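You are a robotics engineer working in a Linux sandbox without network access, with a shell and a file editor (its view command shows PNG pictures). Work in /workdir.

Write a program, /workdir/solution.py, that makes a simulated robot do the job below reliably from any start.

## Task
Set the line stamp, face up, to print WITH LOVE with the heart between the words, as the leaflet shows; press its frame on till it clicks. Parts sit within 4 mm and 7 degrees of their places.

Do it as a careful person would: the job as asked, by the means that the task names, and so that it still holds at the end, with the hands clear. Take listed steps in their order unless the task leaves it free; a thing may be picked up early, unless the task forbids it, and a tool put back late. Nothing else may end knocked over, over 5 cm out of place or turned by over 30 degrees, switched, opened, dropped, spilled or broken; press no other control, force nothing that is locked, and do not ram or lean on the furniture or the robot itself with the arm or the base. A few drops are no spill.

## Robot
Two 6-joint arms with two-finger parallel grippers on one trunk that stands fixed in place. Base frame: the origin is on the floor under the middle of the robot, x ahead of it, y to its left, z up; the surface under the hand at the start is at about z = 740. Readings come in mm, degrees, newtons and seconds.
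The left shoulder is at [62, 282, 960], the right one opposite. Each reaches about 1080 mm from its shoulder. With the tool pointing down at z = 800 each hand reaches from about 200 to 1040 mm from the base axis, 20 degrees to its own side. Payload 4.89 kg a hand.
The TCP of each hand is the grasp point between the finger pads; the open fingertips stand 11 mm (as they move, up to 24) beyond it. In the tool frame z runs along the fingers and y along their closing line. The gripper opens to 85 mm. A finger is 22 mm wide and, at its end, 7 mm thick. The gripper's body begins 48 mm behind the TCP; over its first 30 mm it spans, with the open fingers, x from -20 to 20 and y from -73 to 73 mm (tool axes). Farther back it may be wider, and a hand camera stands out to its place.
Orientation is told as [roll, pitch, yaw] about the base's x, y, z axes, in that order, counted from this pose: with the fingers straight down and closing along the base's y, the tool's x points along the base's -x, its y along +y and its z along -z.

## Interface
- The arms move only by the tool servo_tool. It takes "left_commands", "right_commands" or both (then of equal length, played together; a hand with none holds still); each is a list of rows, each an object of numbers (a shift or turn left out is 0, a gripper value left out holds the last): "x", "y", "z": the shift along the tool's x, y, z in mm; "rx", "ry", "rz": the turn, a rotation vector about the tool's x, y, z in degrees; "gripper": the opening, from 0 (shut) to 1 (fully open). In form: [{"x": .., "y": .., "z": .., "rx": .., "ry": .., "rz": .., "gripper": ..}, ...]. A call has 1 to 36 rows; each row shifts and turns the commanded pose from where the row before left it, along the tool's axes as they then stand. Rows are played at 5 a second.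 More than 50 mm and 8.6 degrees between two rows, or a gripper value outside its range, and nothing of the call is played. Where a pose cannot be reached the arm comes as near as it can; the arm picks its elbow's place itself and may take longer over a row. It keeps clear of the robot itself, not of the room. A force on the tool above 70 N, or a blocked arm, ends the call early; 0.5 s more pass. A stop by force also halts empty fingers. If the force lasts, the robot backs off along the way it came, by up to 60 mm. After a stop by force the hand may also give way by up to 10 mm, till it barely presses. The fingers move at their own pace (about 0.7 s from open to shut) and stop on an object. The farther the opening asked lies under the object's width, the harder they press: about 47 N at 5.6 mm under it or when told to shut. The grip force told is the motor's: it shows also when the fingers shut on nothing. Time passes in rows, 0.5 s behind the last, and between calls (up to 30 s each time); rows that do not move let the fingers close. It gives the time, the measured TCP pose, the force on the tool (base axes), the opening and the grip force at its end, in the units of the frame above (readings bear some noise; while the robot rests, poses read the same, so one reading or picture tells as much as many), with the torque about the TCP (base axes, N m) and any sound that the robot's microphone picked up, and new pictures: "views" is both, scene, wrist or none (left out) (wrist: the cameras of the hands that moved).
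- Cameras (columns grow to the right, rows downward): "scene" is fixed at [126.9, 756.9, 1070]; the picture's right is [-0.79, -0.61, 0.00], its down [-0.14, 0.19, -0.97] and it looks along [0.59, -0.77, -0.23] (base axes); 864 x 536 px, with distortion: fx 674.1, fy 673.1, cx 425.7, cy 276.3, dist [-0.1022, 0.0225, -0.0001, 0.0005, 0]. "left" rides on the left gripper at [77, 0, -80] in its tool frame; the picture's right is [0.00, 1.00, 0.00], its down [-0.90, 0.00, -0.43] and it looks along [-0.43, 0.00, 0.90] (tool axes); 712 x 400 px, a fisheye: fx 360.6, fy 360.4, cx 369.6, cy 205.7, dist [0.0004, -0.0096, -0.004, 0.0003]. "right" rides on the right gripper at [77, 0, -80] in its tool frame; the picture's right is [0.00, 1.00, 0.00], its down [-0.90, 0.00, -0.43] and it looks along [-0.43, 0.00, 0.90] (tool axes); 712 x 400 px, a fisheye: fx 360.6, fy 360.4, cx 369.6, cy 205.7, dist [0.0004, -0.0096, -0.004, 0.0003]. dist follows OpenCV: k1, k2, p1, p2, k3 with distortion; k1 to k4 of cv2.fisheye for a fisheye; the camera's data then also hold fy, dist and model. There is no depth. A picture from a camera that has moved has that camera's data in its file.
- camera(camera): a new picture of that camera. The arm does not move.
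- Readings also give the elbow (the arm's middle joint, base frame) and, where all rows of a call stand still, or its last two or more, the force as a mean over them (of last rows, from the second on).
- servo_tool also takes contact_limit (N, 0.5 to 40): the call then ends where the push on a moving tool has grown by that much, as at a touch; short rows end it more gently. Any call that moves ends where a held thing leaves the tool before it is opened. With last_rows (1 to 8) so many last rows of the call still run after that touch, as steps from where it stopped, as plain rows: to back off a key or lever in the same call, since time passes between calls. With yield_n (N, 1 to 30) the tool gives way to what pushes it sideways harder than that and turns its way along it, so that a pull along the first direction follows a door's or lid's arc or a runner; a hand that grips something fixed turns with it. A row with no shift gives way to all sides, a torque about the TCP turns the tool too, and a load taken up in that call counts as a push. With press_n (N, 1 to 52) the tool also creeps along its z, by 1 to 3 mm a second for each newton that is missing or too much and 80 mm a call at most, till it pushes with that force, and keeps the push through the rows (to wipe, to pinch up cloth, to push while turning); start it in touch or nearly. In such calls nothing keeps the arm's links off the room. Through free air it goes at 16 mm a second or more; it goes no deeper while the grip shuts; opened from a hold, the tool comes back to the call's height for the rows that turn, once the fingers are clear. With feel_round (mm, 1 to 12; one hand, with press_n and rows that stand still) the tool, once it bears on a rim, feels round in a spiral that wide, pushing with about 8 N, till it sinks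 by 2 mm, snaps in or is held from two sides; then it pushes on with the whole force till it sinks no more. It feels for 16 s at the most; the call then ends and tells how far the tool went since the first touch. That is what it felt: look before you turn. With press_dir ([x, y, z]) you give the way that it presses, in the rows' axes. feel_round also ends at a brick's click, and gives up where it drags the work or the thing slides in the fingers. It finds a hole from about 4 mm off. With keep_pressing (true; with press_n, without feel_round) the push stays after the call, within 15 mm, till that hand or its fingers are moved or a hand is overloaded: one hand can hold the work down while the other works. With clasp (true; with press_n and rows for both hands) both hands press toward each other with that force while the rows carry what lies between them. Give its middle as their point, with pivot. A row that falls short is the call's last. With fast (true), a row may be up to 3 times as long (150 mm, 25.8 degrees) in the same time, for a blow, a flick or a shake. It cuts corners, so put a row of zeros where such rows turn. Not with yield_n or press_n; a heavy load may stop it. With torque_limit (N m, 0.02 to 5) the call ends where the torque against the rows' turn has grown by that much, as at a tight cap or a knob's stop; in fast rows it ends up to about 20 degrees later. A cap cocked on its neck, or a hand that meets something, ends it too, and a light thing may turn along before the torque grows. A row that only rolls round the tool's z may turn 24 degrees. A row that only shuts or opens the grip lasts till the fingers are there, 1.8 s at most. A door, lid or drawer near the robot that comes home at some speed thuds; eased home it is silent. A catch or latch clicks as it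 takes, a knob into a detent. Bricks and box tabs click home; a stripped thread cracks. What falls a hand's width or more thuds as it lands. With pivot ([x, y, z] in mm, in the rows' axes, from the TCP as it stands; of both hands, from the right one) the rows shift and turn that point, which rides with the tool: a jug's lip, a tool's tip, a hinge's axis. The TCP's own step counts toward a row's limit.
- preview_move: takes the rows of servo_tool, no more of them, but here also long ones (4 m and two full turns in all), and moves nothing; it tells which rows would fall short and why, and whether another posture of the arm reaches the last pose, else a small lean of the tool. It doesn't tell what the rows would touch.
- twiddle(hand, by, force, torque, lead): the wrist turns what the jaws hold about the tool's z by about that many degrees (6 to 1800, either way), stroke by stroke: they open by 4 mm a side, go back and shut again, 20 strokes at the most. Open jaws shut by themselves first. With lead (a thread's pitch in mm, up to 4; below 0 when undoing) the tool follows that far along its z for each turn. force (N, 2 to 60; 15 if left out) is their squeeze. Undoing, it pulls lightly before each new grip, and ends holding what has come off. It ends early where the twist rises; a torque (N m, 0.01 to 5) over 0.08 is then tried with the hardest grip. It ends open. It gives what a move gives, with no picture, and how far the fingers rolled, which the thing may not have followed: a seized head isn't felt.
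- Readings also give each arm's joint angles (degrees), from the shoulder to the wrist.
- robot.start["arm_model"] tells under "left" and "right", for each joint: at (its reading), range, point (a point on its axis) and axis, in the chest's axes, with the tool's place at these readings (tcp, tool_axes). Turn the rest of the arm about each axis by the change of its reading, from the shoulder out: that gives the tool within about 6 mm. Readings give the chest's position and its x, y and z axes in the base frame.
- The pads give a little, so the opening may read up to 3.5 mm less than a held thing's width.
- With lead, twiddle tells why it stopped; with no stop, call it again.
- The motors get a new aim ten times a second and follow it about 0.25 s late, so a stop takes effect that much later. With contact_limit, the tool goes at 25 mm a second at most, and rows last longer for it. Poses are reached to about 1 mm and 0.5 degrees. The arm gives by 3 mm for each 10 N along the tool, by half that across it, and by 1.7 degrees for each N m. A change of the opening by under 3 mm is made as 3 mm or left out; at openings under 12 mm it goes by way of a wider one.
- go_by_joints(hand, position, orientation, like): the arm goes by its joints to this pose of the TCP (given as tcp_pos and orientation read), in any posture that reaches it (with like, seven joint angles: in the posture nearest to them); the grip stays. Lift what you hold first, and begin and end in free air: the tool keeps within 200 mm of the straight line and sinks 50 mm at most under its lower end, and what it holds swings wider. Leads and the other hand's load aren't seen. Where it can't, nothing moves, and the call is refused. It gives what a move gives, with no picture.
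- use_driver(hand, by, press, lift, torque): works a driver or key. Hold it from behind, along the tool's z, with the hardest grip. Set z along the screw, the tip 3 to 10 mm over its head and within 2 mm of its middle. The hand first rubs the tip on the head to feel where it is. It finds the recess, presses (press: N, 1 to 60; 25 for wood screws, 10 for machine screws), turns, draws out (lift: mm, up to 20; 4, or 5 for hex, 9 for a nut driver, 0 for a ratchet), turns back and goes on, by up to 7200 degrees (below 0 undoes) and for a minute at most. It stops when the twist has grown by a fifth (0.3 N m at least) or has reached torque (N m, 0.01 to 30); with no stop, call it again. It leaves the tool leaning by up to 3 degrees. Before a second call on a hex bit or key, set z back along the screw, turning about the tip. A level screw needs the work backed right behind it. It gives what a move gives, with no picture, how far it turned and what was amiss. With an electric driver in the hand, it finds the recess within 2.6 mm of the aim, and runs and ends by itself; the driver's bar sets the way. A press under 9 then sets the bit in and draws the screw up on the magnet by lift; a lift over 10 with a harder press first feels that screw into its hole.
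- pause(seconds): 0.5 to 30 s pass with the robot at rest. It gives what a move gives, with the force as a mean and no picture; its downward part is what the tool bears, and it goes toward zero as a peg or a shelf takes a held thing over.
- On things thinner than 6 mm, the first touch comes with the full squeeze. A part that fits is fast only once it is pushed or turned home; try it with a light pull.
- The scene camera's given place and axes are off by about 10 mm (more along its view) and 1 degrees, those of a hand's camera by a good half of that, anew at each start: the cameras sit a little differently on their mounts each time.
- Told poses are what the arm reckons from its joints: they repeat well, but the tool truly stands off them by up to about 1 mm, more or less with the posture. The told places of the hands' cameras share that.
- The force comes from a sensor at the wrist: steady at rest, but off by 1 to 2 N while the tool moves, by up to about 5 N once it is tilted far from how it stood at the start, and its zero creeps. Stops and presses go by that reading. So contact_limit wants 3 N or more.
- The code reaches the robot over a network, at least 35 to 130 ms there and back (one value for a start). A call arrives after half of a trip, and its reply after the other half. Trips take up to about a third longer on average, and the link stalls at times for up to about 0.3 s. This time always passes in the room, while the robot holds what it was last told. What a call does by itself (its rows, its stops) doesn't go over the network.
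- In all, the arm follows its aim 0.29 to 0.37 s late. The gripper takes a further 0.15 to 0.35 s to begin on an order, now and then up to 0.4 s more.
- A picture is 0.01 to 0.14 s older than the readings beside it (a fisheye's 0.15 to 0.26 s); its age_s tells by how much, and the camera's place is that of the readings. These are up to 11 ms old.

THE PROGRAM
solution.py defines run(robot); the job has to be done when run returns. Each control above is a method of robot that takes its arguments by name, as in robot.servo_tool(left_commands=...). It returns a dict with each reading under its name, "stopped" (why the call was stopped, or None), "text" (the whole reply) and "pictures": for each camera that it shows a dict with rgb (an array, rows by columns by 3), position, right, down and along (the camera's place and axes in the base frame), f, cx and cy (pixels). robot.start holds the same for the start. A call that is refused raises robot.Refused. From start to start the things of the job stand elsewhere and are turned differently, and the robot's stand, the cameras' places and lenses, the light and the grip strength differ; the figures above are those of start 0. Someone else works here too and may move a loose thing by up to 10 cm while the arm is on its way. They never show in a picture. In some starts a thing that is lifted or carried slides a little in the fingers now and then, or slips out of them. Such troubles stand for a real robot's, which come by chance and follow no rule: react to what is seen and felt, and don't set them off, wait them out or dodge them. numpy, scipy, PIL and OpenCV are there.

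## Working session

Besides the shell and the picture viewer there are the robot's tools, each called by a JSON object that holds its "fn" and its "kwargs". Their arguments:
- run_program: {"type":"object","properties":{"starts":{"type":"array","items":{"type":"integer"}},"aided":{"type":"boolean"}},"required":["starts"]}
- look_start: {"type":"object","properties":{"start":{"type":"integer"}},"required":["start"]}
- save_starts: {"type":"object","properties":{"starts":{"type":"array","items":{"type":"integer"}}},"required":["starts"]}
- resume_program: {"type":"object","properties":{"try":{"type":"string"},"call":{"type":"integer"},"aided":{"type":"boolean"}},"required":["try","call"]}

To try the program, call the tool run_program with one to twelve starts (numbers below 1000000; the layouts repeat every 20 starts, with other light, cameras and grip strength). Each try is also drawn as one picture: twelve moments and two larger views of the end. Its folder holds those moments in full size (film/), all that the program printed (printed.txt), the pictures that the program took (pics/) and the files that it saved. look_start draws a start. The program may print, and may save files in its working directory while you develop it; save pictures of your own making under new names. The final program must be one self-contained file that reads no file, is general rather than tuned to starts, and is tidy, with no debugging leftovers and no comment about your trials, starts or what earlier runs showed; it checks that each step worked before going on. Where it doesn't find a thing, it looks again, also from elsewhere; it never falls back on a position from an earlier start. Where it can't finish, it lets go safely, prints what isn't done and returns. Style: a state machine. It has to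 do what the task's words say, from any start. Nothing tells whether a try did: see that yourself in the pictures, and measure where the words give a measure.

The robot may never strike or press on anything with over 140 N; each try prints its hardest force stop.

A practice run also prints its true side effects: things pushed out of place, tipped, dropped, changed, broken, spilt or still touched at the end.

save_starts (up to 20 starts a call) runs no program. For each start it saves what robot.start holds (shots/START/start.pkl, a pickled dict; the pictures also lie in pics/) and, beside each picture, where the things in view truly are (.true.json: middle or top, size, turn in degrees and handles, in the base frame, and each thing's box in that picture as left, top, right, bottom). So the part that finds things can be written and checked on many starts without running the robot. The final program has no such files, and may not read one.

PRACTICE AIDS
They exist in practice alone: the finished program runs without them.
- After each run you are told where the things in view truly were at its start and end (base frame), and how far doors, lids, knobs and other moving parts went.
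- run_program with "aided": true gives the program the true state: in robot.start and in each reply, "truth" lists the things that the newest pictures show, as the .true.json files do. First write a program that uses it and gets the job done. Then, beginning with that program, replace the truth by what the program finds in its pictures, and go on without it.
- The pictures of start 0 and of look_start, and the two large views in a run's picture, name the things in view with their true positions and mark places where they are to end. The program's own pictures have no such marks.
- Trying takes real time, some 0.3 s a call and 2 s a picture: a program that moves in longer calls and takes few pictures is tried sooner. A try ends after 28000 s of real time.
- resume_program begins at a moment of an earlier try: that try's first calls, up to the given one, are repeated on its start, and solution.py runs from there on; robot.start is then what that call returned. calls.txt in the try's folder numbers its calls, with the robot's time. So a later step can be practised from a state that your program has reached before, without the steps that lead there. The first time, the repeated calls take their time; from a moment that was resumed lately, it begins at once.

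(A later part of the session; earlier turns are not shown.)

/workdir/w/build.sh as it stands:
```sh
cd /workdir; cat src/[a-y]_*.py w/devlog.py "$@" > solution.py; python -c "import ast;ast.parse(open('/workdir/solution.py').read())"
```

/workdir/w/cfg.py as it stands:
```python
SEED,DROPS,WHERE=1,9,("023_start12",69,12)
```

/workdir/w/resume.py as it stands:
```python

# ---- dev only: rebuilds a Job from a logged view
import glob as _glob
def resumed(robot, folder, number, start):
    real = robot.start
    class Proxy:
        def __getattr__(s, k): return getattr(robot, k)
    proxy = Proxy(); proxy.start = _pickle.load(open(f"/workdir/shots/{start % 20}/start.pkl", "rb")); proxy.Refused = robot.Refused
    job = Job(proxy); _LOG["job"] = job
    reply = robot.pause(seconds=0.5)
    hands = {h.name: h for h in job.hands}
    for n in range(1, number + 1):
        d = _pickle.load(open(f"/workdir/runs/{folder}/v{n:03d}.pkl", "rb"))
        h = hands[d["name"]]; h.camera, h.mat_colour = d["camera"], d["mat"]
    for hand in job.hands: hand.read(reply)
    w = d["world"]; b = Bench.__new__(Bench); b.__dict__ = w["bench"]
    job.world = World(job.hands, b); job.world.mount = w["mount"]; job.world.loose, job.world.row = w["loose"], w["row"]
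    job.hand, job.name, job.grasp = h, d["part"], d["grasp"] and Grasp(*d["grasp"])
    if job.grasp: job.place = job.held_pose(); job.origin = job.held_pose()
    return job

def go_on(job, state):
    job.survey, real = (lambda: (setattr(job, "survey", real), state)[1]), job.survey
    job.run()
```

```bash
cd /workdir && cat src/b_view.py w/devlog.py w/sum.py w/fake.py
```

```text
# ---------------------------------------------------------------- edge fitting

Matches = namedtuple("Matches", "rows misses weights expected")
Fit = namedtuple("Fit", "pose score seen")

EDGE_FLOOR, EDGE_CLEAR = 0.012, 0.05
EDGE_NOISE = 1.0


def cast(eye, rays, bodies):
    """Depth, upward part of the face's normal and body index where rays first hit."""
    count = np.arange(len(rays))
    depth, up = np.full(len(rays), 1e6), np.zeros(len(rays))
    index = np.full(len(rays), -1)
    for number, (pose, boxes) in enumerate(bodies):
        local = rays @ pose[:3, :3]
        local[abs(local) < 1e-9] = 1e-9
        spans = (np.asarray(boxes) - apply(inverse(pose), eye)) / local[:, None, None]
        enter, leave = spans.min(2), spans.max(2).min(2)
        first = np.where((enter.max(2) < leave) & (leave > 0), enter.max(2), 1e6)
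        best = first.argmin(1)
        axis = enter[count, best].argmax(1)
        nearer = first[count, best] < depth
        depth[nearer] = first[count, best][nearer]
        up[nearer] = (-np.sign(local[count, axis]) * pose[2, axis])[nearer]
        index[nearer] = number
    return depth, up, index


class View:
    """A picture from a hand's fisheye camera, with where the hand stood."""

    def __init__(self, picture, hand):
        self.hand, self.tool, self.opening = hand, hand.pose.copy(), hand.opening
        self.focal = np.array([picture["f"], picture["fy"]])
        self.centre = np.array([picture["cx"], picture["cy"]])
        self.lens = np.r_[np.asarray(picture["dist"])[::-1], 1.0]
        self.image = cv2.GaussianBlur(np.float32(picture["rgb"]), (0, 0), 0.7)
        self.size = np.array(self.image.shape[1::-1])

    @property
    def camera(self):
        return self.tool @ self.hand.camera

    @property
    def eye(self):
        return self.camera[:3, 3]

    def project(self, points):
        local = apply(inverse(self.camera), points)
        radius = norm(local[..., :2]) + 1e-9
        angle = np.minimum(np.arctan2(radius, local[..., 2]), 1.5)
        scale = angle * np.polyval(self.lens, angle ** 2) / radius
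        return self.centre + self.focal * local[..., :2] * scale[..., None]

    def rays(self, pixels):
        flat = (pixels - self.centre) / self.focal
        angle = radius = norm(flat) + 1e-9
        for _ in range(4):
            angle = radius / np.polyval(self.lens, angle ** 2)
        local = np.concatenate([flat * (np.sin(angle) / radius)[..., None],
                                np.cos(angle)[..., None]], -1)
        return local @ self.camera[:3, :3].T

    def on_plane(self, pixels, height):
        rays = self.rays(np.asarray(pixels, float))
        return self.eye + rays * ((height - self.eye[2]) / np.minimum(rays[..., 2:], -1e-3))

    def inside(self, pixels, margin):
        return (((pixels > margin) & (pixels < self.size - 1 - margin)).all(-1)
                & (norm((pixels - self.centre) / self.focal) < 1.0))

    def sample(self, pixels, image=None):
        return cv2.remap(self.image if image is None else image, np.float32(pixels), None,
                         cv2.INTER_LINEAR, borderMode=cv2.BORDER_REPLICATE)

    def own_hand(self):
        """The hand as a body that hides things."""
        half, top = self.opening / 2, fingertip(self.opening) - FINGER_LENGTH
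        inner, outer = 0.8 * half + 1, half + 34
        links = [[[-20, inner, -95], [20, outer, top]], [[-20, -outer, -95], [20, -inner, top]]]
        return self.tool, finger_boxes(self.opening, FINGER_THICKNESS, 0.5) + links

    def shows(self, points, others=(), margin=4):
        offsets = np.atleast_2d(points) - self.eye
        depth, _, _ = cast(self.eye, offsets / norm(offsets)[:, None],
                           [self.own_hand(), *others])
        return (depth > norm(offsets)) & self.inside(self.project(np.atleast_2d(points)), margin)


def visible_edges(view, shape, pose, hiding):
    """A shape's edge points in view: their places, pixels, normals and weights,
    and which of them outline a glyph."""
    eye = view.eye
    outline = shape.outline.copy()
    sight = apply(inverse(pose), eye) - outline
    outline[(sight * shape.outward).sum(1) > 0, 2] -= BLOCK_HEIGHT - NECK_HEIGHT - 0.1
    points = apply(pose, np.vstack([shape.points, outline]))
    tangents = np.vstack([shape.tangents, np.cross(shape.outward, UP)]) @ pose[:3, :3].T
    glyph = np.arange(len(points)) >= len(shape.points)
    distance, pixels = norm(points - eye), view.project(points)
    along = view.project(points + 0.1 * tangents) - pixels
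    extent = norm(along) * distance / (0.1 * view.focal[0])
    shrunk = shape.boxes + [[0.02], [-0.02]]
    depth, _, _ = cast(eye, (points - eye) / distance[:, None], [(pose, shrunk), *hiding])
    keep = (depth > distance - 0.8) & view.inside(pixels, 4) & (extent > 0.25)
    normals = along[keep][:, ::-1] * [1, -1] / norm(along[keep])[:, None]
    return points[keep], pixels[keep], normals, extent[keep].clip(0, 1), glyph[keep]


def expected_edges(view, shape, pose, hiding):
    """The shape's visible edge points, and what the picture should do at each.

    Along an edge's normal, `brighter` is the sign of the change in brightness
    and `tinted` that of the change in `tint`; either is 0 where it is unknown.
    """
    points, pixels, normals, weights, glyph = visible_edges(view, shape, pose, hiding)
    eye, distance = view.eye, norm(points - view.eye)
    bodies = [(pose, shape.boxes), *hiding]
    (depth_a, up_a, body_a), (depth_b, up_b, body_b) = (
        cast(eye, view.rays(pixels + side * normals), bodies) for side in (-1.0, 1.0))
    tinted = (body_b == 0) * 1.0 - (body_a == 0)
    if shape.tint is WOOD:
        tinted[(body_a > 0) | (body_b > 0)] = 0
    brighter = np.where(abs(up_b - up_a) > 0.4, np.sign(up_b - up_a),
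                        np.sign(depth_a - depth_b) * (abs(depth_a - depth_b) > 4))
    brighter[tinted != 0] = 0
    weights *= np.where((tinted != 0) | (brighter != 0), 1.0, 0.2)
    in_the_hands_shade = norm(points - view.tool[:3, 3]) < 30
    brighter[in_the_hands_shade] = 0
    tinted[glyph], brighter[glyph], weights[glyph] = -1.0, 1.0, 1.0
    hidden = ((body_a > 0) & (depth_a < distance - 2)) | ((body_b > 0) & (depth_b < distance - 2))
    keep = ~hidden & ((body_a == 0) | (body_b == 0))
    if shape is OPEN_FINGERS:
        _, y, z = apply(inverse(pose), points).T
        keep &= (tinted != 0) & (z > -19) & ((abs(y) < 43) | (z > 7))
    tints = np.where(glyph[:, None], RED, shape.tint)
    return [a[keep] for a in (points, pixels, normals, brighter, tinted, tints, weights)]


def match_edges(view, shape, pose, reach, others=()):
    """Seeks each expected edge within `reach` pixels.

    The rows tell how an edge moves in the picture with a shift of the shape
    and with a turn about its middle.
    """
    hiding = [*others] if shape is OPEN_FINGERS else [view.own_hand(), *others]
    points, pixels, normals, brighter, tinted, tints, expected = expected_edges(
        view, shape, pose, hiding)
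    if len(points) == 0:
        return Matches(np.zeros((0, 6)), *np.zeros((3, 0)))
    offsets = np.arange(-reach - 2.5, reach + 2.6, 0.5)
    line = pixels[:, None] + offsets[:, None] * normals[:, None]
    sideways = normals[:, None, ::-1] * [1, -1]
    profile = sum(view.sample(line + side * sideways) for side in (-1.2, 0.0, 1.2)) / 3
    before, after = profile[:, :-8], profile[:, 8:]
    change = (profile[:, 5:-3] - profile[:, 3:-5]) / ((before + after).mean(2)[..., None] / 2 + 30)
    strength = np.where(brighter[:, None] != 0, brighter[:, None] * change.mean(2),
                        norm(change) / np.sqrt(3)).clip(0)
    on_glyph = (tinted * brighter != 0)[:, None]
    strength = np.maximum(strength, -change @ RED * on_glyph)
    tint = (np.log((after + 8) / (before + 8)) * tints[:, None]).sum(2) * tinted[:, None]
    merit = np.sqrt(strength) * np.where(tinted[:, None] != 0, (0.3 + tint / 0.25).clip(0.1, 1), 1)
    peaks = (strength[:, 1:-1] >= strength[:, :-2]) & (strength[:, 1:-1] > strength[:, 2:])
    offsets = offsets[5:-5]
    merit = merit[:, 1:-1] * peaks * np.exp(-0.8 * (offsets / reach) ** 2)
    count, best = np.arange(len(points)), merit.argmax(1)
    left, peak, right = (strength[count, best + k] for k in range(3))
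    misses = offsets[best] + 0.25 * ((right - left) / (2 * peak - left - right + 1e-9)).clip(-1, 1)
    weights = ((peak - EDGE_FLOOR) / (EDGE_CLEAR - EDGE_FLOOR)).clip(0, 1) * peaks[count, best]
    weights *= np.where(tinted != 0, (0.5 + tint[count, best + 1] / 0.2).clip(0.1, 1), 1)
    slopes = np.stack([((view.project(points + 0.1 * axis) - pixels) * normals).sum(1) / 0.1
                       for axis in np.eye(3)], 1)
    arms = points - apply(pose, shape.middle)
    rows = np.hstack([slopes, np.radians(np.cross(arms, slopes))])
    return Matches(rows, misses, weights * expected, expected)


def robust_solve(rows, misses, weights, softness, slack, drift):
    """The step that best explains the misses; `slack` holds it and `drift` near zero."""
    stiffness = 1.0 / np.asarray(slack, float) ** 2
    step = np.zeros(rows.shape[1])
    for _ in range(5):
        trust = weights / (1 + ((misses - rows @ step) / softness) ** 2) / EDGE_NOISE ** 2
        step = np.linalg.solve((rows.T * trust) @ rows + np.diag(stiffness),
                               (rows.T * trust) @ misses - stiffness * drift)
    return step


def nudged(shape, pose, step):
    """The pose shifted, and turned about the shape's middle, in the base's axes."""
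    middle = apply(pose, shape.middle)
    return shift(*(middle + step[:3])) @ turn(*step[3:]) @ shift(*-middle) @ pose


def agreement(matches):
    """The share of the expected edges that the pictures show, and their number."""
    expected = sum(m.expected.sum() for m in matches)
    shown = sum((m.weights * np.exp(-(m.misses / 1.0) ** 2)).sum() for m in matches)
    return shown / max(expected, 1.0), expected


# How far a fit may move a thing: along x, y, z and about x, y, z.
FLAT = (30, 30, 0.01, 0.01, 0.01, 30)
FREE = (30, 30, 4, 15, 15, 30)
NUDGED = (3, 3, 0.01, 0.01, 0.01, 0.3)
SEATED = (4, 0.5, 0.01, 0.01, 0.01, 1)
ON_MOUNT = (1, 1, 2, 0.5, 0.5, 0.5)
SLID = (0.01, 1, 4, 0.01, 0.01, 0.01)
SLID_OR_TILTED = (2, 1, 4, 0.01, 3, 1)


def fit(views, shape, pose, slack, reaches=(6, 4, 3, 2, 2), others=(), axes=np.eye(4)):
    """Refines a pose till the shape's edges lie on the pictures' edges.

    `slack` is given in the frame `axes`.
    """
    basis = np.kron(np.eye(2), axes[:3, :3])
    drift = np.zeros(6)
    for reach in reaches:
        matches = [match_edges(view, shape, pose, reach, others) for view in views]
        rows, misses, weights, _ = (np.concatenate(part) for part in zip(*matches))
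        step = robust_solve(rows @ basis, misses, weights, reach / 3, slack, drift)
        drift += step
        pose = nudged(shape, pose, basis @ step)
    return Fit(pose, *agreement([match_edges(view, shape, pose, 2, others) for view in views]))


GOOD, FAIR, POOR = 0.55, 0.4, 0.3


def best_fit(views, shape, poses, slack, **options):
    """The first good fit from these rough poses, else the best one."""
    best = None
    for pose in poses:
        found = fit(views, shape, pose, slack, **options)
        best = found if best is None or found.score > best.score else best
        if best.score > GOOD + 0.05:
            break
    return best


def abreast(pose):
    """Rough poses for a long part, whose parallel edges are easily mixed up."""
    return [pose @ shift(y=y) for y in (0, -3, 3)]


def centre_camera(views):
    """Shifts the camera's place on the hand till the open fingers fit roughly."""
    view = views[0]
    points, _, normals, _, tinted, _, _ = expected_edges(view, OPEN_FINGERS, view.tool, [])
    brightness = np.log(np.mean([v.image.mean(2) for v in views], axis=0) + 8)
    across, along = np.arange(-15, 16, 1.5), np.arange(-24, 25, 2.0)
    shifts = np.array(list(itertools.product(across, across, along)))
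    pixels = view.project(points - (shifts @ view.camera[:3, :3].T)[:, None])
    contrast = view.sample(pixels - 3 * normals, brightness) - view.sample(pixels + 3 * normals, brightness)
    view.hand.camera = view.hand.camera @ shift(*shifts[(contrast.clip(-0.4, 0.4) @ tinted).argmax()])


def fit_camera(views, things, reaches):
    """Refines the camera's pose on the hand from its fingers and from flat things.

    `things` holds pairs of a shape and its rough pose.
    """
    hand, poses = views[0].hand, [pose for _, pose in things]
    slack = np.r_[3, 3, 3, 0.7, 0.7, 0.7, np.tile(FLAT, len(things))]
    drift = np.zeros(len(slack))
    for reach in reaches:
        parts = []
        for view, number in itertools.product(views, range(-1, len(things))):
            shape, pose = (things[number][0], poses[number]) if number >= 0 else (OPEN_FINGERS, view.tool)
            found = match_edges(view, shape, pose, reach)
            moves, turns = found.rows[:, :3], found.rows[:, 3:]
            turns = turns + np.radians(np.cross(apply(pose, shape.middle) - view.eye, moves))
            rows = np.zeros((len(moves), len(slack)))
            rows[:, :6] = -np.hstack([moves @ view.camera[:3, :3], turns @ view.camera[:3, :3]])
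            if number >= 0:
                rows[:, 6 * number + 6:][:, :6] = found.rows
            parts.append((rows, found.misses, found.weights))
        step = robust_solve(*map(np.concatenate, zip(*parts)), reach / 3, slack, drift)
        drift += step
        hand.camera = hand.camera @ shift(*step[:3]) @ turn(*step[3:6])
        poses = [nudged(shape, pose, move)
                 for (shape, _), pose, move in zip(things, poses, step[6:].reshape(-1, 6))]


# ---- dev only: keeps every view, logs states, fits and moves
import pickle as _pickle, time as _time
np.set_printoptions(precision=2, suppress=True, linewidth=200)
_LOG = {"n": 0, "f": open("log.txt", "w"), "truth": {}, "t": 0}
def _log(*a): print(*a, file=_LOG["f"], flush=True)
def _p(P): return np.r_[P[:3, 3], heading(P[:3, 0]), slope(P[:3, 2])].round(1)
_view_init = View.__init__
def _logged_view(self, picture, hand):
    _view_init(self, picture, hand)
    self.number = _LOG["n"] = _LOG["n"] + 1
    job = _LOG["job"]; w = job.world
    _pickle.dump(dict(picture={k: (cv2.imencode('.png', v)[1] if k == 'rgb' else v) for k, v in picture.items()}, name=hand.name, pose=hand.pose, opening=hand.opening,
                      camera=hand.camera, mat=hand.mat_colour, part=job.name, grasp=job.grasp and tuple(job.grasp), truth=dict(_LOG["truth"]), state=_LOG.get("state"),
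                      world=w and dict(mount=w.mount, loose=dict(w.loose), row=dict(w.row), bench=w.bench.__dict__)), open(f"v{self.number:03d}.pkl", "wb"))
    _log("   view", self.number, hand.name)
View.__init__ = _logged_view
_follow = Hand.follow
def _logged_follow(self, poses, opening=None, still=0, **limits):
    r = _follow(self, poses, opening, still, **limits)
    _LOG["t"] = r["t"]
    for t in r.get("truth") or []: _LOG["truth"][t["name"]] = t
    snd = r.get("heard")
    if poses or opening is not None or snd or limits:
        err = (lambda e: np.r_[e[:3, 3], rotation_vector(e)].round(2))(inverse(poses[-1]) @ self.pose) if poses else ""
        _log("   mv", self.name[0], len(poses), self.pose[:3, 3].round(1), "err", err, "op %.1f sq %.0f" % (self.opening, self.squeeze), "F", np.array(r[self.name + "_wrist_force"]), limits.get("contact_limit", ""), (r["stopped"] or "")[:70], snd or "")
    return r
Hand.follow = _logged_follow
def _wrap_fit(name):
    inner = globals()[name]
    def wrapped(*a, **k):
        _LOG["depth"] = _LOG.get("depth", 0) + 1
        r = inner(*a, **k); _LOG["depth"] -= 1
        if _LOG["depth"] == 0:
            if name == "read_block": _log("   read", [(g.name, round(float(g.score), 2), round(float(slope(g.pose[:3, 2])))) for g in r[:5]], _p(r[0].pose) if r else "")
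            else:
                shape = a[2] if name == "fit_block" else next((k for k, v in {**SHAPES, "mount": MOUNT, "stamp": SET_MOUNT}.items() if v is a[1]), "?")
                start = a[3] if name == "fit_block" else a[2][0] if name == "best_fit" else a[2]
                e = inverse(start) @ r.pose
                _log("   fit", shape, "%.2f/%d" % (r.score, r.seen), _p(r.pose), "moved", np.r_[e[:3, 3], rotation_vector(e)].round(2))
        return r
    globals()[name] = wrapped
for _n in ("fit", "best_fit", "fit_block", "read_block"): _wrap_fit(_n)
def _wrap_state(name):
    inner = getattr(Job, name)
    def wrapped(self):
        _LOG["job"] = self; _LOG["state"] = name
        _log(name.upper(), self.name, "t=%.0f cpu=%.0f" % (_LOG["t"], _time.process_time()))
        return inner(self)
    setattr(Job, name, wrapped)
for _n, _f in list(vars(Job).items()):
    if callable(_f) and _f.__code__.co_argcount == 1 and _n not in ("run", "load", "held_pose", "holds", "park", "let_go", "missing", "due", "aim", "height", "overview"): _wrap_state(_n)
_run = Job.run
def _logged_run(self):
    _LOG["job"] = self; _run(self)
Job.run = _logged_run
import sys,glob,re
for a in sys.argv[1:]:
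  for d in sorted(glob.glob(f'/workdir/runs/{int(a):03d}_*')):
    L=open(d+'/log.txt').read().split('\n')
    st=[l.split() for l in L if l[:1].isupper()]
    s=' '.join(x[0].lower() for x in st)
    out=[];i=0
    normal='choose devise approach pick inspect carry lower insert seat check_block'.split()
    names=[x[0].lower() for x in st]
    while i<len(st):
        if names[i:i+10]==normal: out.append('['+st[i+2][1]+']'); i+=10; continue
        j=i
        while j<len(st) and names[j]==names[i]: j+=1
        out.append(names[i]+(':'+st[i][1] if names[i] in('approach','recover') else '')+(f'*{j-i}' if j-i>1 else '')); i=j
    ev=[l.split()[-1] for l in L if re.search(r'(snap|click|thud|crack)\s*$',l)]
    print(d.split('/')[-1],st[-1][2],st[-1][3],' '.join(out),ev)


# ---- dev only: stages troubles that seldom come by themselves
_done = set()
def _once(key):
    if key in _done: return False
    _done.add(key); _log("   STAGED", key); return True
_carry0, _approach0, _fit_frame0, _check_row0 = Job.carry, Job.approach, Job.fit_frame, Job.check_row
_rng = np.random.default_rng(5)
def _jolt(pose, reach):
    a = _rng.uniform(0, 2 * np.pi)
    return shift(reach * np.cos(a), reach * np.sin(a)) @ pose @ turn(z=_rng.uniform(-25, 25))
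def _carry1(self):
    if self.name in ("W", "H", "V") and _once("mount moved " + self.name):
        self.world.mount = _jolt(self.world.mount, {"W": 90, "H": 50, "V": 20}[self.name])
    if self.name == "L" and _once("mount moved along"):
        self.world.mount = self.world.mount @ shift(x=25)
    if self.name == "frame" and _once("frame drop"):
        pose = raised(self.aim(), 30) @ shift(_rng.uniform(-15, 15), _rng.uniform(-8, 8)) @ turn(z=_rng.uniform(-12, 12))
        self.travel(self.hand, pose @ self.grasp.tool)
        self.hand.grip(60); self.hand.squeeze = 0
        raise Setback
    return _carry0(self)
def _approach1(self):
    if self.name == "frame" and _once("frame moved"):
        self.world.loose["frame"] = _jolt(self.world.loose["frame"], 40)
    return _approach0(self)
def _fit_frame1(self):
    if _once("frame off"):
        self.world.mount = self.world.mount @ shift(0.8, 1.2)
    return _fit_frame0(self)
def _check_row1(self):
    if _once("row wrong"):
        inner = self.world.refit_block
        self.world.refit_block = lambda view, name: name != "V" and inner(view, name)
        try: return _check_row0(self)
        finally: del self.world.refit_block
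    return _check_row0(self)
Job.carry, Job.approach, Job.fit_frame, Job.check_row = _carry1, _approach1, _fit_frame1, _check_row1
```

```bash
cd /workdir && sed -i 's/69,12/67,12/' w/cfg.py && cat w/cfg.py && sh w/build.sh w/resume.py w/cfg.py w/fdrop.py && ls runs | tail -12 && df -h /workdir | tail -1
```

```text
SEED,DROPS,WHERE=1,9,("023_start12",67,12)
021_start4
021_start6
022_start4
022_start6
023_start12
023_start14
023_start15
023_start16
024_start17
024_start18
025_start17
025_start18
/dev/vda        252G  4.5G   77G   6% /
```

{"fn": "resume_program", "kwargs": {"try": "023_start12", "call": 319, "aided": true}}

```text
start 12: the program ran to its end; ended at 2259 s after 1056 calls; force stops 0; side effects: none; picture: runs/026_start12/film.png
truly, at the start (base frame, mm): stamp mount middle [743.0, -31.0, 752.0], turned -179.0 degrees; letter w type block middle [756.0, 231.0, 758.0], turned -54.0 degrees; letter i type block middle [730.0, 31.0, 752.0], turned -61.0 degrees; letter t type block middle [773.0, 64.0, 752.0], turned 172.0 degrees; letter h type block middle [599.0, 318.0, 752.0], turned 129.0 degrees; heart type block middle [688.0, 46.0, 752.0], turned 9.0 degrees; letter l type block middle [802.0, 178.0, 758.0], turned 144.0 degrees; letter o type block middle [594.0, 208.0, 752.0], turned -79.0 degrees; letter v type block middle [588.0, 267.0, 752.0], turned -149.0 degrees; letter e type block middle [738.0, 287.0, 758.0], turned 19.0 degrees; stamp frame middle [695.0, -349.0, 757.0], turned -58.0 degrees; type board middle [745.0, 247.0, 743.0], turned -90.0 degrees; frame rest middle [695.0, -349.0, 746.0], turned -58.0 degrees
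truly, at the end (base frame, mm): stamp mount middle [749.0, -30.0, 752.0], turned 180.0 degrees; letter w type block middle [816.0, -30.0, 767.0], turned 0.0 degrees; letter i type block middle [798.0, -30.0, 767.0], turned 0.0 degrees; letter t type block middle [784.0, -30.0, 767.0], turned 0.0 degrees; letter h type block middle [767.0, -30.0, 767.0], turned -180.0 degrees; heart type block middle [748.0, -30.0, 767.0], turned 0.0 degrees; letter l type block middle [731.0, -30.0, 767.0], turned 0.0 degrees; letter o type block middle [715.0, -30.0, 767.0], turned 1.0 degrees; letter v type block middle [697.0, -30.0, 767.0], turned 1.0 degrees; letter e type block middle [681.0, -30.0, 767.0], turned 1.0 degrees; stamp frame middle [751.0, -30.0, 768.0], turned 0.0 degrees; front panel middle [683.0, -758.0, 779.0], turned 90.0 degrees; end wall middle [775.0, -727.0, 783.0], turned -90.0 degrees
Not done (finding all parts: no success in 16 tries). Still to be set: frame.
```

```bash
cd /workdir && grep -E "^[A-Z]|DROP|TRUE|PLAN" runs/026_start12/log.txt | cut -c1-170 | head -150
```

```text
CHOOSE E t=0 cpu=1
CHECK_ROW E t=0 cpu=1
   TRUE ([695.0, -349.0, 757.0], -58.0, 0) believed [ 694. -350.  757.] 122 0
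DEVISE E t=494 cpu=2
   PLAN right 46.0 [20. -0. 24.] 0
APPROACH frame t=494 cpu=2
PICK frame t=503 cpu=2
INSPECT frame t=510 cpu=2
DROP 0 [ 1. 36.] x
RECOVER frame t=518 cpu=2
IDENTIFY frame t=521 cpu=2
PUZZLE frame t=521 cpu=2
CHOOSE frame t=521 cpu=2
SURVEY frame t=521 cpu=2
IDENTIFY frame t=553 cpu=11
PUZZLE frame t=553 cpu=11
CHOOSE frame t=553 cpu=11
CHECK_ROW frame t=553 cpu=11
   TRUE ([765.0, 23.0, 744.0], 1.0, 0) believed [766.  22. 745.] 1 0
DEVISE frame t=571 cpu=13
   PLAN right 12.95 [ 0. 17. 28.] 0
APPROACH frame t=571 cpu=13
PICK frame t=578 cpu=13
INSPECT frame t=584 cpu=13
PUT_DOWN frame t=585 cpu=13
CHOOSE frame t=602 cpu=13
CHECK_ROW frame t=602 cpu=13
   TRUE ([958.0, -377.0, 744.0], 0.0, 0) believed [ 957. -378.  744.] 0 0
DEVISE frame t=612 cpu=15
   PLAN right 46.0 [-20.   0.  24.] 0
APPROACH frame t=612 cpu=15
PICK frame t=618 cpu=16
INSPECT frame t=625 cpu=16
DROP 1 [ 36. -15.] x
RECOVER frame t=632 cpu=16
IDENTIFY frame t=635 cpu=16
PUZZLE frame t=635 cpu=16
CHOOSE frame t=635 cpu=16
SURVEY frame t=635 cpu=16
IDENTIFY frame t=667 cpu=22
PUZZLE frame t=667 cpu=22
CHOOSE frame t=667 cpu=22
CHECK_ROW frame t=667 cpu=22
   TRUE ([697.0, -393.0, 754.0], -60.0, 10) believed [ 697. -394.  755.] 120 9
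DEVISE frame t=683 cpu=25
   PLAN right 46.0 [20. -0. 24.] 0
APPROACH frame t=683 cpu=25
PICK frame t=691 cpu=25
INSPECT frame t=698 cpu=25
RECOVER frame t=706 cpu=25
IDENTIFY frame t=709 cpu=25
PUZZLE frame t=709 cpu=25
CHOOSE frame t=709 cpu=25
SURVEY frame t=709 cpu=25
IDENTIFY frame t=742 cpu=39
PUZZLE frame t=742 cpu=39
CHOOSE frame t=742 cpu=39
CHECK_ROW frame t=742 cpu=39
   TRUE ([606.0, -32.0, 761.0], 7.0, 16) believed [607. -33. 760.] 7 16
DEVISE frame t=765 cpu=41
   PLAN right 46.0 [-20.  -0.  24.] 0
APPROACH frame t=765 cpu=41
PICK frame t=771 cpu=41
INSPECT frame t=778 cpu=41
DROP 0 [-38.  20.] x
RECOVER frame t=784 cpu=41
IDENTIFY frame t=787 cpu=41
PUZZLE frame t=787 cpu=41
CHOOSE frame t=787 cpu=41
SURVEY frame t=787 cpu=41
IDENTIFY frame t=819 cpu=60
PUZZLE frame t=819 cpu=60
CHOOSE frame t=819 cpu=60
CHECK_ROW frame t=819 cpu=60
   TRUE ([720.0, 32.0, 744.0], 3.0, 180) believed [720.  31. 744.] 3 0
DEVISE frame t=848 cpu=62
   PLAN right 46.0 [60. -0. 24.] 0
APPROACH frame t=848 cpu=62
PICK frame t=852 cpu=62
INSPECT frame t=859 cpu=62
PUT_DOWN frame t=860 cpu=62
CHOOSE frame t=875 cpu=62
CHECK_ROW frame t=875 cpu=62
   TRUE ([958.0, -377.0, 744.0], -89.0, 180) believed [ 957. -378.  744.] -90 0
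DEVISE frame t=886 cpu=64
   PLAN right 46.0 [-20.   0.  24.] 0
APPROACH frame t=886 cpu=64
PICK frame t=894 cpu=64
INSPECT frame t=901 cpu=64
DROP 1 [-14.  23.] x
RECOVER frame t=908 cpu=64
IDENTIFY frame t=910 cpu=64
PUZZLE frame t=910 cpu=64
CHOOSE frame t=910 cpu=64
SURVEY frame t=910 cpu=64
IDENTIFY frame t=943 cpu=82
PUZZLE frame t=943 cpu=82
CHOOSE frame t=943 cpu=82
CHECK_ROW frame t=943 cpu=82
   TRUE ([721.0, -315.0, 756.0], -79.0, 167) believed [ 721. -319.  751.] 101 8
DEVISE frame t=970 cpu=84
   PLAN right 46.0 [-20.   0.  24.] 0
APPROACH frame t=970 cpu=84
PICK frame t=974 cpu=84
INSPECT frame t=982 cpu=84
PUT_DOWN frame t=986 cpu=89
CHOOSE frame t=998 cpu=89
CHECK_ROW frame t=998 cpu=89
   TRUE ([720.0, -316.0, 757.0], -79.0, 167) believed [ 720. -317.  751.] 101 8
DEVISE frame t=1008 cpu=90
   PLAN right 46.0 [-20.   0.  24.] 0
APPROACH frame t=1008 cpu=90
PICK frame t=1012 cpu=91
INSPECT frame t=1019 cpu=91
PUT_DOWN frame t=1024 cpu=95
CHOOSE frame t=1035 cpu=95
CHECK_ROW frame t=1035 cpu=95
   TRUE ([721.0, -316.0, 756.0], -79.0, 167) believed [ 720. -317.  752.] 101 8
DEVISE frame t=1045 cpu=97
   PLAN right 46.0 [-20.   0.  24.] 0
APPROACH frame t=1045 cpu=97
PICK frame t=1050 cpu=98
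INSPECT frame t=1057 cpu=98
PUT_DOWN frame t=1059 cpu=100
CHOOSE frame t=1071 cpu=100
CHECK_ROW frame t=1071 cpu=100
   TRUE ([721.0, -316.0, 756.0], -78.0, 167) believed [ 720. -317.  752.] 101 8
DEVISE frame t=1082 cpu=102
   PLAN right 46.0 [-20.   0.  24.] 0
APPROACH frame t=1082 cpu=102
PICK frame t=1086 cpu=103
INSPECT frame t=1094 cpu=103
PUT_DOWN frame t=1096 cpu=105
CHOOSE frame t=1107 cpu=105
CHECK_ROW frame t=1107 cpu=105
   TRUE ([721.0, -317.0, 756.0], -78.0, 167) believed [ 720. -317.  752.] 101 8
DEVISE frame t=1118 cpu=106
   PLAN right 46.0 [-20.   0.  24.] 0
APPROACH frame t=1118 cpu=106
PICK frame t=1122 cpu=107
INSPECT frame t=1129 cpu=107
DROP 2 [ -1. -18.] x
RECOVER frame t=1142 cpu=111
IDENTIFY frame t=1145 cpu=111
PUZZLE frame t=1145 cpu=111
CHOOSE frame t=1145 cpu=111
SURVEY frame t=1145 cpu=111
IDENTIFY frame t=1179 cpu=118
PUZZLE frame t=1179 cpu=118
CHOOSE frame t=1179 cpu=118
```

```bash
cd /workdir && grep -E "^[A-Z]|DROP|TRUE" runs/026_start12/log.txt | grep -vE "^(IDENTIFY|PUZZLE|CHOOSE|CHECK_ROW|DEVISE|APPROACH|PICK)" | cut -c1-130 | tail -n +58 | head -120; python w/sum.py 26 | cut -c1-100
```

```text
RECOVER frame t=1317 cpu=130
SURVEY frame t=1320 cpu=130
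   TRUE ([954.0, -373.0, 744.0], -35.0, 0) believed [ 954. -375.  745.] 145 0
INSPECT frame t=1384 cpu=140
DROP 1 [-18.  -1.] x
RECOVER frame t=1391 cpu=141
SURVEY frame t=1394 cpu=141
   TRUE ([681.0, -337.0, 757.0], -20.0, 10) believed [ 681. -338.  757.] 160 9
INSPECT frame t=1462 cpu=156
DROP 2 [14. 11.] x
RECOVER frame t=1470 cpu=156
SURVEY frame t=1472 cpu=156
   TRUE ([774.0, 37.0, 744.0], -3.0, 180) believed [774.  36. 744.] 177 0
INSPECT frame t=1546 cpu=176
CARRY frame t=1547 cpu=176
LOWER frame t=1550 cpu=179
FIT_FRAME frame t=1556 cpu=181
PRESS frame t=1585 cpu=181
   TRUE ([759.0, -30.0, 768.0], 1.0, 180) believed [760. -31. 768.] 1 0
INSPECT frame t=1606 cpu=183
CARRY frame t=1607 cpu=185
LOWER frame t=1611 cpu=187
FIT_FRAME frame t=1617 cpu=190
PRESS frame t=1657 cpu=190
SURVEY frame t=1661 cpu=192
SURVEY frame t=1694 cpu=193
SURVEY frame t=1728 cpu=213
SURVEY frame t=1780 cpu=215
SURVEY frame t=1813 cpu=216
SURVEY frame t=1846 cpu=237
SURVEY frame t=1899 cpu=238
SURVEY frame t=1932 cpu=239
SURVEY frame t=1966 cpu=260
SURVEY frame t=2018 cpu=261
SURVEY frame t=2051 cpu=263
SURVEY frame t=2084 cpu=283
SURVEY frame t=2136 cpu=284
SURVEY frame t=2169 cpu=285
SURVEY frame t=2202 cpu=305
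SURVEY frame t=2254 cpu=306
WIND_UP frame t=2254 cpu=306
026_start12 t=2254 cpu=306 choose check_row devise approach:frame pick inspect drop recover:frame id
```

```bash
cd /workdir && sh w/build.sh && mkdir -p w/bak3 && cp src/* w/bak3/ && wc -l solution.py
```

```text
1870 solution.py
```

{"fn": "run_program", "kwargs": {"starts": [15,17,18,19,20,21,22,23], "aided": true}}

```text
start 15: the program ran to its end; ended at 557 s after 350 calls; force stops 0; side effects: none; picture: runs/027_start15/film.png
truly, at the start (base frame, mm): stamp mount middle [574.0, -77.0, 752.0], turned 64.0 degrees; letter w type block middle [566.0, 281.0, 758.0], turned 59.0 degrees; letter i type block middle [611.0, 173.0, 758.0], turned 148.0 degrees; letter t type block middle [760.0, 283.0, 752.0], turned -110.0 degrees; letter h type block middle [737.0, 168.0, 752.0], turned 67.0 degrees; heart type block middle [544.0, 107.0, 752.0], turned -68.0 degrees; letter l type block middle [610.0, 232.0, 758.0], turned -176.0 degrees; letter o type block middle [452.0, 380.0, 752.0], turned 0.0 degrees; letter v type block middle [844.0, 231.0, 752.0], turned -74.0 degrees; letter e type block middle [620.0, 289.0, 758.0], turned 8.0 degrees; stamp frame middle [594.0, -331.0, 757.0], turned -66.0 degrees; type board middle [591.0, 257.0, 743.0], turned -91.0 degrees; frame rest middle [594.0, -331.0, 746.0], turned -66.0 degrees; line stamp leaflet middle [813.0, -92.0, 873.0], turned -88.0 degrees
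truly, at the end (base frame, mm): stamp mount middle [580.0, -69.0, 752.0], turned 63.0 degrees; letter w type block middle [610.0, -10.0, 767.0], turned 63.0 degrees; letter i type block middle [602.0, -25.0, 767.0], turned -117.0 degrees; letter t type block middle [596.0, -38.0, 767.0], turned 63.0 degrees; letter h type block middle [588.0, -53.0, 767.0], turned -117.0 degrees; heart type block middle [579.0, -70.0, 767.0], turned 63.0 degrees; letter l type block middle [572.0, -85.0, 767.0], turned 63.0 degrees; letter o type block middle [564.0, -100.0, 767.0], turned 63.0 degrees; letter v type block middle [556.0, -116.0, 767.0], turned 63.0 degrees; letter e type block middle [548.0, -131.0, 767.0], turned 63.0 degrees; stamp frame middle [580.0, -69.0, 763.0], turned -117.0 degrees; front panel middle [533.0, -758.0, 779.0], turned 90.0 degrees; end wall middle [625.0, -727.0, 783.0], turned -90.0 degrees; pen divider middle [625.0, -771.0, 779.0], turned -90.0 degrees; panel rack middle [588.0, -837.0, 746.0], turned -90.0 degrees; frame rest middle [594.0, -331.0, 746.0], turned -66.0 degrees
The stamp is set and its frame has clicked on.

start 17: the program ran to its end; ended at 510 s after 348 calls; force stops 0; side effects: none; picture: runs/027_start17/film.png
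truly, at the start (base frame, mm): stamp mount middle [719.0, -78.0, 752.0], turned -93.0 degrees; letter w type block middle [691.0, 173.0, 758.0], turned -171.0 degrees; letter i type block middle [715.0, 54.0, 752.0], turned -47.0 degrees; letter t type block middle [836.0, 235.0, 752.0], turned -16.0 degrees; letter h type block middle [839.0, 159.0, 752.0], turned 80.0 degrees; heart type block middle [817.0, 48.0, 752.0], turned 16.0 degrees; letter l type block middle [733.0, 209.0, 758.0], turned -91.0 degrees; letter o type block middle [612.0, 95.0, 758.0], turned 80.0 degrees; letter v type block middle [796.0, -156.0, 752.0], turned -49.0 degrees; letter e type block middle [641.0, 255.0, 758.0], turned -2.0 degrees; stamp frame middle [703.0, -447.0, 757.0], turned -94.0 degrees; type board middle [693.0, 200.0, 743.0], turned -91.0 degrees; frame rest middle [703.0, -447.0, 746.0], turned -94.0 degrees
truly, at the end (base frame, mm): stamp mount middle [720.0, -71.0, 752.0], turned -94.0 degrees; letter w type block middle [724.0, -4.0, 767.0], turned 86.0 degrees; letter i type block middle [723.0, -21.0, 767.0], turned 86.0 degrees; letter t type block middle [722.0, -35.0, 767.0], turned 86.0 degrees; letter h type block middle [721.0, -52.0, 767.0], turned 86.0 degrees; heart type block middle [720.0, -71.0, 767.0], turned 86.0 degrees; letter l type block middle [719.0, -88.0, 767.0], turned 86.0 degrees; letter o type block middle [718.0, -105.0, 767.0], turned -94.0 degrees; letter v type block middle [717.0, -123.0, 767.0], turned 86.0 degrees; letter e type block middle [716.0, -140.0, 767.0], turned 86.0 degrees; stamp frame middle [720.0, -71.0, 763.0], turned 86.0 degrees; front panel middle [633.0, -808.0, 779.0], turned 90.0 degrees; end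 wall middle [725.0, -777.0, 783.0], turned -90.0 degrees; frame rest middle [703.0, -447.0, 746.0], turned -94.0 degrees; pen divider middle [725.0, -821.0, 779.0], turned -90.0 degrees
The stamp is set and its frame has clicked on.

start 18: the program ran to its end; ended at 494 s after 337 calls; force stops 0; side effects: none; picture: runs/027_start18/film.png
truly, at the start (base frame, mm): stamp mount middle [637.0, 10.0, 752.0], turned 142.0 degrees; letter w type block middle [615.0, 322.0, 758.0], turned 135.0 degrees; letter i type block middle [617.0, 434.0, 752.0], turned 167.0 degrees; letter t type block middle [458.0, 50.0, 752.0], turned -93.0 degrees; letter h type block middle [580.0, 144.0, 752.0], turned 79.0 degrees; heart type block middle [521.0, 107.0, 752.0], turned 103.0 degrees; letter l type block middle [596.0, 279.0, 758.0], turned 51.0 degrees; letter o type block middle [652.0, 144.0, 752.0], turned -137.0 degrees; letter v type block middle [440.0, 443.0, 752.0], turned 91.0 degrees; letter e type block middle [609.0, 367.0, 758.0], turned -90.0 degrees; stamp frame middle [637.0, -286.0, 757.0], turned -94.0 degrees; line stamp leaflet middle [862.0, -27.0, 873.0], turned -91.0 degrees; frame rest middle [637.0, -286.0, 746.0], turned -94.0 degrees; type board middle [609.0, 299.0, 743.0], turned -90.0 degrees
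truly, at the end (base frame, mm): stamp mount middle [644.0, 2.0, 752.0], turned 142.0 degrees; letter w type block middle [696.0, -39.0, 767.0], turned -38.0 degrees; letter i type block middle [683.0, -29.0, 767.0], turned 142.0 degrees; letter t type block middle [672.0, -20.0, 767.0], turned -38.0 degrees; letter h type block middle [659.0, -10.0, 767.0], turned 142.0 degrees; heart type block middle [644.0, 2.0, 767.0], turned -38.0 degrees; letter l type block middle [630.0, 13.0, 767.0], turned -38.0 degrees; letter o type block middle [617.0, 23.0, 767.0], turned 142.0 degrees; letter v type block middle [603.0, 34.0, 767.0], turned -38.0 degrees; letter e type block middle [590.0, 45.0, 767.0], turned -39.0 degrees; stamp frame middle [644.0, 2.0, 763.0], turned -38.0 degrees; front panel middle [533.0, -708.0, 779.0], turned 90.0 degrees; end wall middle [625.0, -677.0, 783.0], turned -90.0 degrees; pen divider middle [625.0, -721.0, 779.0], turned -90.0 degrees; panel rack middle [588.0, -787.0, 746.0], turned -90.0 degrees; type board middle [609.0, 299.0, 743.0], turned -90.0 degrees
The stamp is set and its frame has clicked on.

start 19: the program ran to its end; ended at 512 s after 343 calls; force stops 0; side effects: none; picture: runs/027_start19/film.png
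truly, at the start (base frame, mm): stamp mount middle [599.0, -80.0, 752.0], turned 14.0 degrees; letter w type block middle [585.0, 195.0, 758.0], turned -164.0 degrees; letter i type block middle [481.0, 68.0, 752.0], turned 80.0 degrees; letter t type block middle [508.0, 35.0, 752.0], turned 79.0 degrees; letter h type block middle [697.0, 62.0, 752.0], turned 159.0 degrees; heart type block middle [759.0, 334.0, 752.0], turned 53.0 degrees; letter l type block middle [612.0, 150.0, 758.0], turned 92.0 degrees; letter o type block middle [603.0, -5.0, 752.0], turned 170.0 degrees; letter v type block middle [554.0, 309.0, 758.0], turned -172.0 degrees; letter e type block middle [595.0, 260.0, 758.0], turned -28.0 degrees; stamp frame middle [593.0, -416.0, 757.0], turned -99.0 degrees; type board middle [610.0, 218.0, 743.0], turned -88.0 degrees; frame rest middle [593.0, -416.0, 746.0], turned -99.0 degrees; line stamp leaflet middle [852.0, -90.0, 873.0], turned -89.0 degrees
truly, at the end (base frame, mm): stamp mount middle [608.0, -77.0, 752.0], turned 14.0 degrees; letter w type block middle [672.0, -62.0, 767.0], turned 14.0 degrees; letter i type block middle [656.0, -66.0, 767.0], turned -166.0 degrees; letter t type block middle [642.0, -69.0, 767.0], turned 14.0 degrees; letter h type block middle [626.0, -73.0, 767.0], turned -166.0 degrees; heart type block middle [607.0, -77.0, 767.0], turned 14.0 degrees; letter l type block middle [591.0, -81.0, 767.0], turned 14.0 degrees; letter o type block middle [575.0, -85.0, 767.0], turned -166.0 degrees; letter v type block middle [557.0, -89.0, 767.0], turned 14.0 degrees; letter e type block middle [541.0, -93.0, 767.0], turned 14.0 degrees; stamp frame middle [608.0, -77.0, 763.0], turned 13.0 degrees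; front panel middle [533.0, -808.0, 779.0], turned 90.0 degrees; end wall middle [625.0, -777.0, 783.0], turned -90.0 degrees; frame rest middle [593.0, -416.0, 746.0], turned -99.0 degrees; pen divider middle [625.0, -821.0, 779.0], turned -90.0 degrees; panel rack middle [588.0, -887.0, 746.0], turned -90.0 degrees
The stamp is set and its frame has clicked on.

start 20: the program ran to its end; ended at 522 s after 348 calls; force stops 0; side effects: none; picture: runs/027_start20/film.png
truly, at the start (base frame, mm): stamp mount middle [749.0, -56.0, 752.0], turned 11.0 degrees; letter w type block middle [747.0, 285.0, 758.0], turned 79.0 degrees; letter i type block middle [558.0, 240.0, 752.0], turned 7.0 degrees; letter t type block middle [617.0, 116.0, 756.0], turned -137.0 degrees; letter h type block middle [773.0, 138.0, 758.0], turned 65.0 degrees; heart type block middle [565.0, -92.0, 752.0], turned -94.0 degrees; letter l type block middle [716.0, 192.0, 758.0], turned -110.0 degrees; letter o type block middle [674.0, 388.0, 752.0], turned -3.0 degrees; letter v type block middle [635.0, 70.0, 752.0], turned -103.0 degrees; letter e type block middle [682.0, 277.0, 758.0], turned -117.0 degrees; stamp frame middle [713.0, -288.0, 757.0], turned -93.0 degrees; type board middle [711.0, 242.0, 743.0], turned -86.0 degrees; frame rest middle [713.0, -288.0, 746.0], turned -93.0 degrees; line stamp leaflet middle [958.0, -42.0, 873.0], turned -91.0 degrees
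truly, at the end (base frame, mm): stamp mount middle [757.0, -56.0, 752.0], turned 10.0 degrees; letter w type block middle [823.0, -44.0, 767.0], turned 10.0 degrees; letter i type block middle [806.0, -47.0, 767.0], turned 10.0 degrees; letter t type block middle [792.0, -50.0, 767.0], turned 10.0 degrees; letter h type block middle [775.0, -53.0, 767.0], turned 10.0 degrees; heart type block middle [757.0, -56.0, 767.0], turned 10.0 degrees; letter l type block middle [740.0, -60.0, 767.0], turned 10.0 degrees; letter o type block middle [724.0, -63.0, 767.0], turned 10.0 degrees; letter v type block middle [706.0, -66.0, 767.0], turned 10.0 degrees; letter e type block middle [690.0, -69.0, 767.0], turned 10.0 degrees; stamp frame middle [757.0, -56.0, 763.0], turned -170.0 degrees; front panel middle [633.0, -758.0, 779.0], turned 90.0 degrees; pen divider middle [725.0, -771.0, 779.0], turned -90.0 degrees; panel rack middle [688.0, -837.0, 746.0], turned -90.0 degrees
The stamp is set and its frame has clicked on.

start 21: the program ran to its end; ended at 563 s after 347 calls; force stops 0; side effects: none; picture: runs/027_start21/film.png
truly, at the start (base frame, mm): stamp mount middle [723.0, -57.0, 752.0], turned 91.0 degrees; letter w type block middle [695.0, 284.0, 758.0], turned -141.0 degrees; letter i type block middle [665.0, 397.0, 752.0], turned -91.0 degrees; letter t type block middle [588.0, -17.0, 752.0], turned -113.0 degrees; letter h type block middle [496.0, 352.0, 752.0], turned -29.0 degrees; heart type block middle [654.0, 32.0, 752.0], turned -90.0 degrees; letter l type block middle [671.0, 211.0, 758.0], turned -102.0 degrees; letter o type block middle [742.0, 370.0, 755.0], turned -29.0 degrees; letter v type block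 middle [559.0, 88.0, 752.0], turned -8.0 degrees; letter e type block middle [621.0, 206.0, 758.0], turned 63.0 degrees; stamp frame middle [665.0, -369.0, 757.0], turned -118.0 degrees; type board middle [645.0, 247.0, 743.0], turned -90.0 degrees; frame rest middle [665.0, -369.0, 746.0], turned -118.0 degrees; line stamp leaflet middle [905.0, 18.0, 873.0], turned -90.0 degrees
truly, at the end (base frame, mm): stamp mount middle [722.0, -66.0, 752.0], turned 91.0 degrees; letter w type block middle [723.0, -132.0, 767.0], turned -89.0 degrees; letter i type block middle [723.0, -115.0, 767.0], turned 91.0 degrees; letter t type block middle [723.0, -101.0, 767.0], turned -89.0 degrees; letter h type block middle [723.0, -84.0, 767.0], turned -89.0 degrees; heart type block middle [722.0, -65.0, 767.0], turned -89.0 degrees; letter l type block middle [722.0, -48.0, 767.0], turned -89.0 degrees; letter o type block middle [722.0, -32.0, 767.0], turned -89.0 degrees; letter v type block middle [721.0, -13.0, 767.0], turned -89.0 degrees; letter e type block middle [721.0, 3.0, 767.0], turned -89.0 degrees; stamp frame middle [722.0, -66.0, 763.0], turned -89.0 degrees; front panel middle [583.0, -758.0, 779.0], turned 90.0 degrees; end wall middle [675.0, -727.0, 783.0], turned -90.0 degrees; pen divider middle [675.0, -771.0, 779.0], turned -90.0 degrees; panel rack middle [638.0, -837.0, 746.0], turned -90.0 degrees; frame rest middle [665.0, -369.0, 746.0], turned -118.0 degrees
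The stamp is set and its frame has clicked on.

start 22: the program ran to its end; ended at 481 s after 343 calls; force stops 0; side effects: none; picture: runs/027_start22/film.png
truly, at the start (base frame, mm): stamp mount middle [631.0, -66.0, 752.0], turned -31.0 degrees; letter w type block middle [688.0, 229.0, 758.0], turned -5.0 degrees; letter i type block middle [563.0, 39.0, 752.0], turned -64.0 degrees; letter t type block middle [730.0, 78.0, 752.0], turned -77.0 degrees; letter h type block middle [499.0, 347.0, 752.0], turned 91.0 degrees; heart type block middle [570.0, 391.0, 752.0], turned 5.0 degrees; letter l type block middle [626.0, 270.0, 758.0], turned 79.0 degrees; letter o type block middle [735.0, 33.0, 752.0], turned -74.0 degrees; letter v type block middle [637.0, 51.0, 752.0], turned 23.0 degrees; letter e type block middle [645.0, 315.0, 758.0], turned -90.0 degrees; stamp frame middle [614.0, -298.0, 757.0], turned -121.0 degrees; frame rest middle [614.0, -298.0, 746.0], turned -121.0 degrees; type board middle [645.0, 247.0, 743.0], turned -90.0 degrees; line stamp leaflet middle [909.0, -76.0, 873.0], turned -88.0 degrees
truly, at the end (base frame, mm): stamp mount middle [637.0, -70.0, 752.0], turned -32.0 degrees; letter w type block middle [693.0, -105.0, 767.0], turned -32.0 degrees; letter i type block middle [679.0, -96.0, 767.0], turned 148.0 degrees; letter t type block middle [667.0, -89.0, 767.0], turned -32.0 degrees; letter h type block middle [653.0, -80.0, 767.0], turned -32.0 degrees; heart type block middle [637.0, -70.0, 767.0], turned -32.0 degrees; letter l type block middle [622.0, -61.0, 767.0], turned -32.0 degrees; letter o type block middle [608.0, -52.0, 767.0], turned -32.0 degrees; letter v type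 block middle [593.0, -43.0, 767.0], turned -32.0 degrees; letter e type block middle [578.0, -34.0, 767.0], turned -32.0 degrees; stamp frame middle [637.0, -70.0, 763.0], turned -32.0 degrees; front panel middle [583.0, -758.0, 779.0], turned 90.0 degrees; end wall middle [675.0, -727.0, 783.0], turned -90.0 degrees; pen divider middle [675.0, -771.0, 779.0], turned -90.0 degrees; panel rack middle [638.0, -837.0, 746.0], turned -90.0 degrees; frame rest middle [614.0, -298.0, 746.0], turned -121.0 degrees
The stamp is set and its frame has clicked on.

start 23: the program ran to its end; ended at 832 s after 496 calls; force stops 0; side effects: none; picture: runs/027_start23/film.png
truly, at the start (base frame, mm): stamp mount middle [692.0, -26.0, 752.0], turned -88.0 degrees; letter w type block middle [622.0, 276.0, 758.0], turned -125.0 degrees; letter i type block middle [566.0, -50.0, 752.0], turned -76.0 degrees; letter t type block middle [527.0, 227.0, 756.0], turned 138.0 degrees; letter h type block middle [665.0, 109.0, 752.0], turned 146.0 degrees; heart type block middle [509.0, -59.0, 752.0], turned -152.0 degrees; letter l type block middle [688.0, 235.0, 758.0], turned -22.0 degrees; letter o type block middle [579.0, 15.0, 752.0], turned 51.0 degrees; letter v type block middle [778.0, 165.0, 748.0], turned 33.0 degrees; letter e type block middle [703.0, 314.0, 758.0], turned 115.0 degrees; stamp frame middle [695.0, -369.0, 757.0], turned -90.0 degrees; type board middle [645.0, 247.0, 743.0], turned -90.0 degrees; frame rest middle [695.0, -369.0, 746.0], turned -90.0 degrees
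truly, at the end (base frame, mm): stamp mount middle [694.0, -32.0, 752.0], turned -89.0 degrees; letter w type block middle [695.0, -98.0, 767.0], turned -89.0 degrees; letter i type block middle [695.0, -81.0, 767.0], turned -89.0 degrees; letter t type block middle [695.0, -67.0, 767.0], turned -89.0 degrees; letter h type block middle [694.0, -50.0, 767.0], turned 91.0 degrees; heart type block middle [694.0, -31.0, 767.0], turned -89.0 degrees; letter l type block middle [694.0, -14.0, 767.0], turned -89.0 degrees; letter o type block middle [693.0, 2.0, 767.0], turned -89.0 degrees; letter v type block middle [693.0, 20.0, 767.0], turned -89.0 degrees; letter e type block middle [692.0, 36.0, 767.0], turned -88.0 degrees; stamp frame middle [694.0, -32.0, 763.0], turned 91.0 degrees; front panel middle [583.0, -758.0, 779.0], turned 90.0 degrees; end wall middle [675.0, -727.0, 783.0], turned -90.0 degrees; pen divider middle [675.0, -771.0, 779.0], turned -90.0 degrees; panel rack middle [638.0, -837.0, 746.0], turned -90.0 degrees; frame rest middle [695.0, -369.0, 746.0], turned -90.0 degrees
The stamp is set and its frame has clicked on.
```

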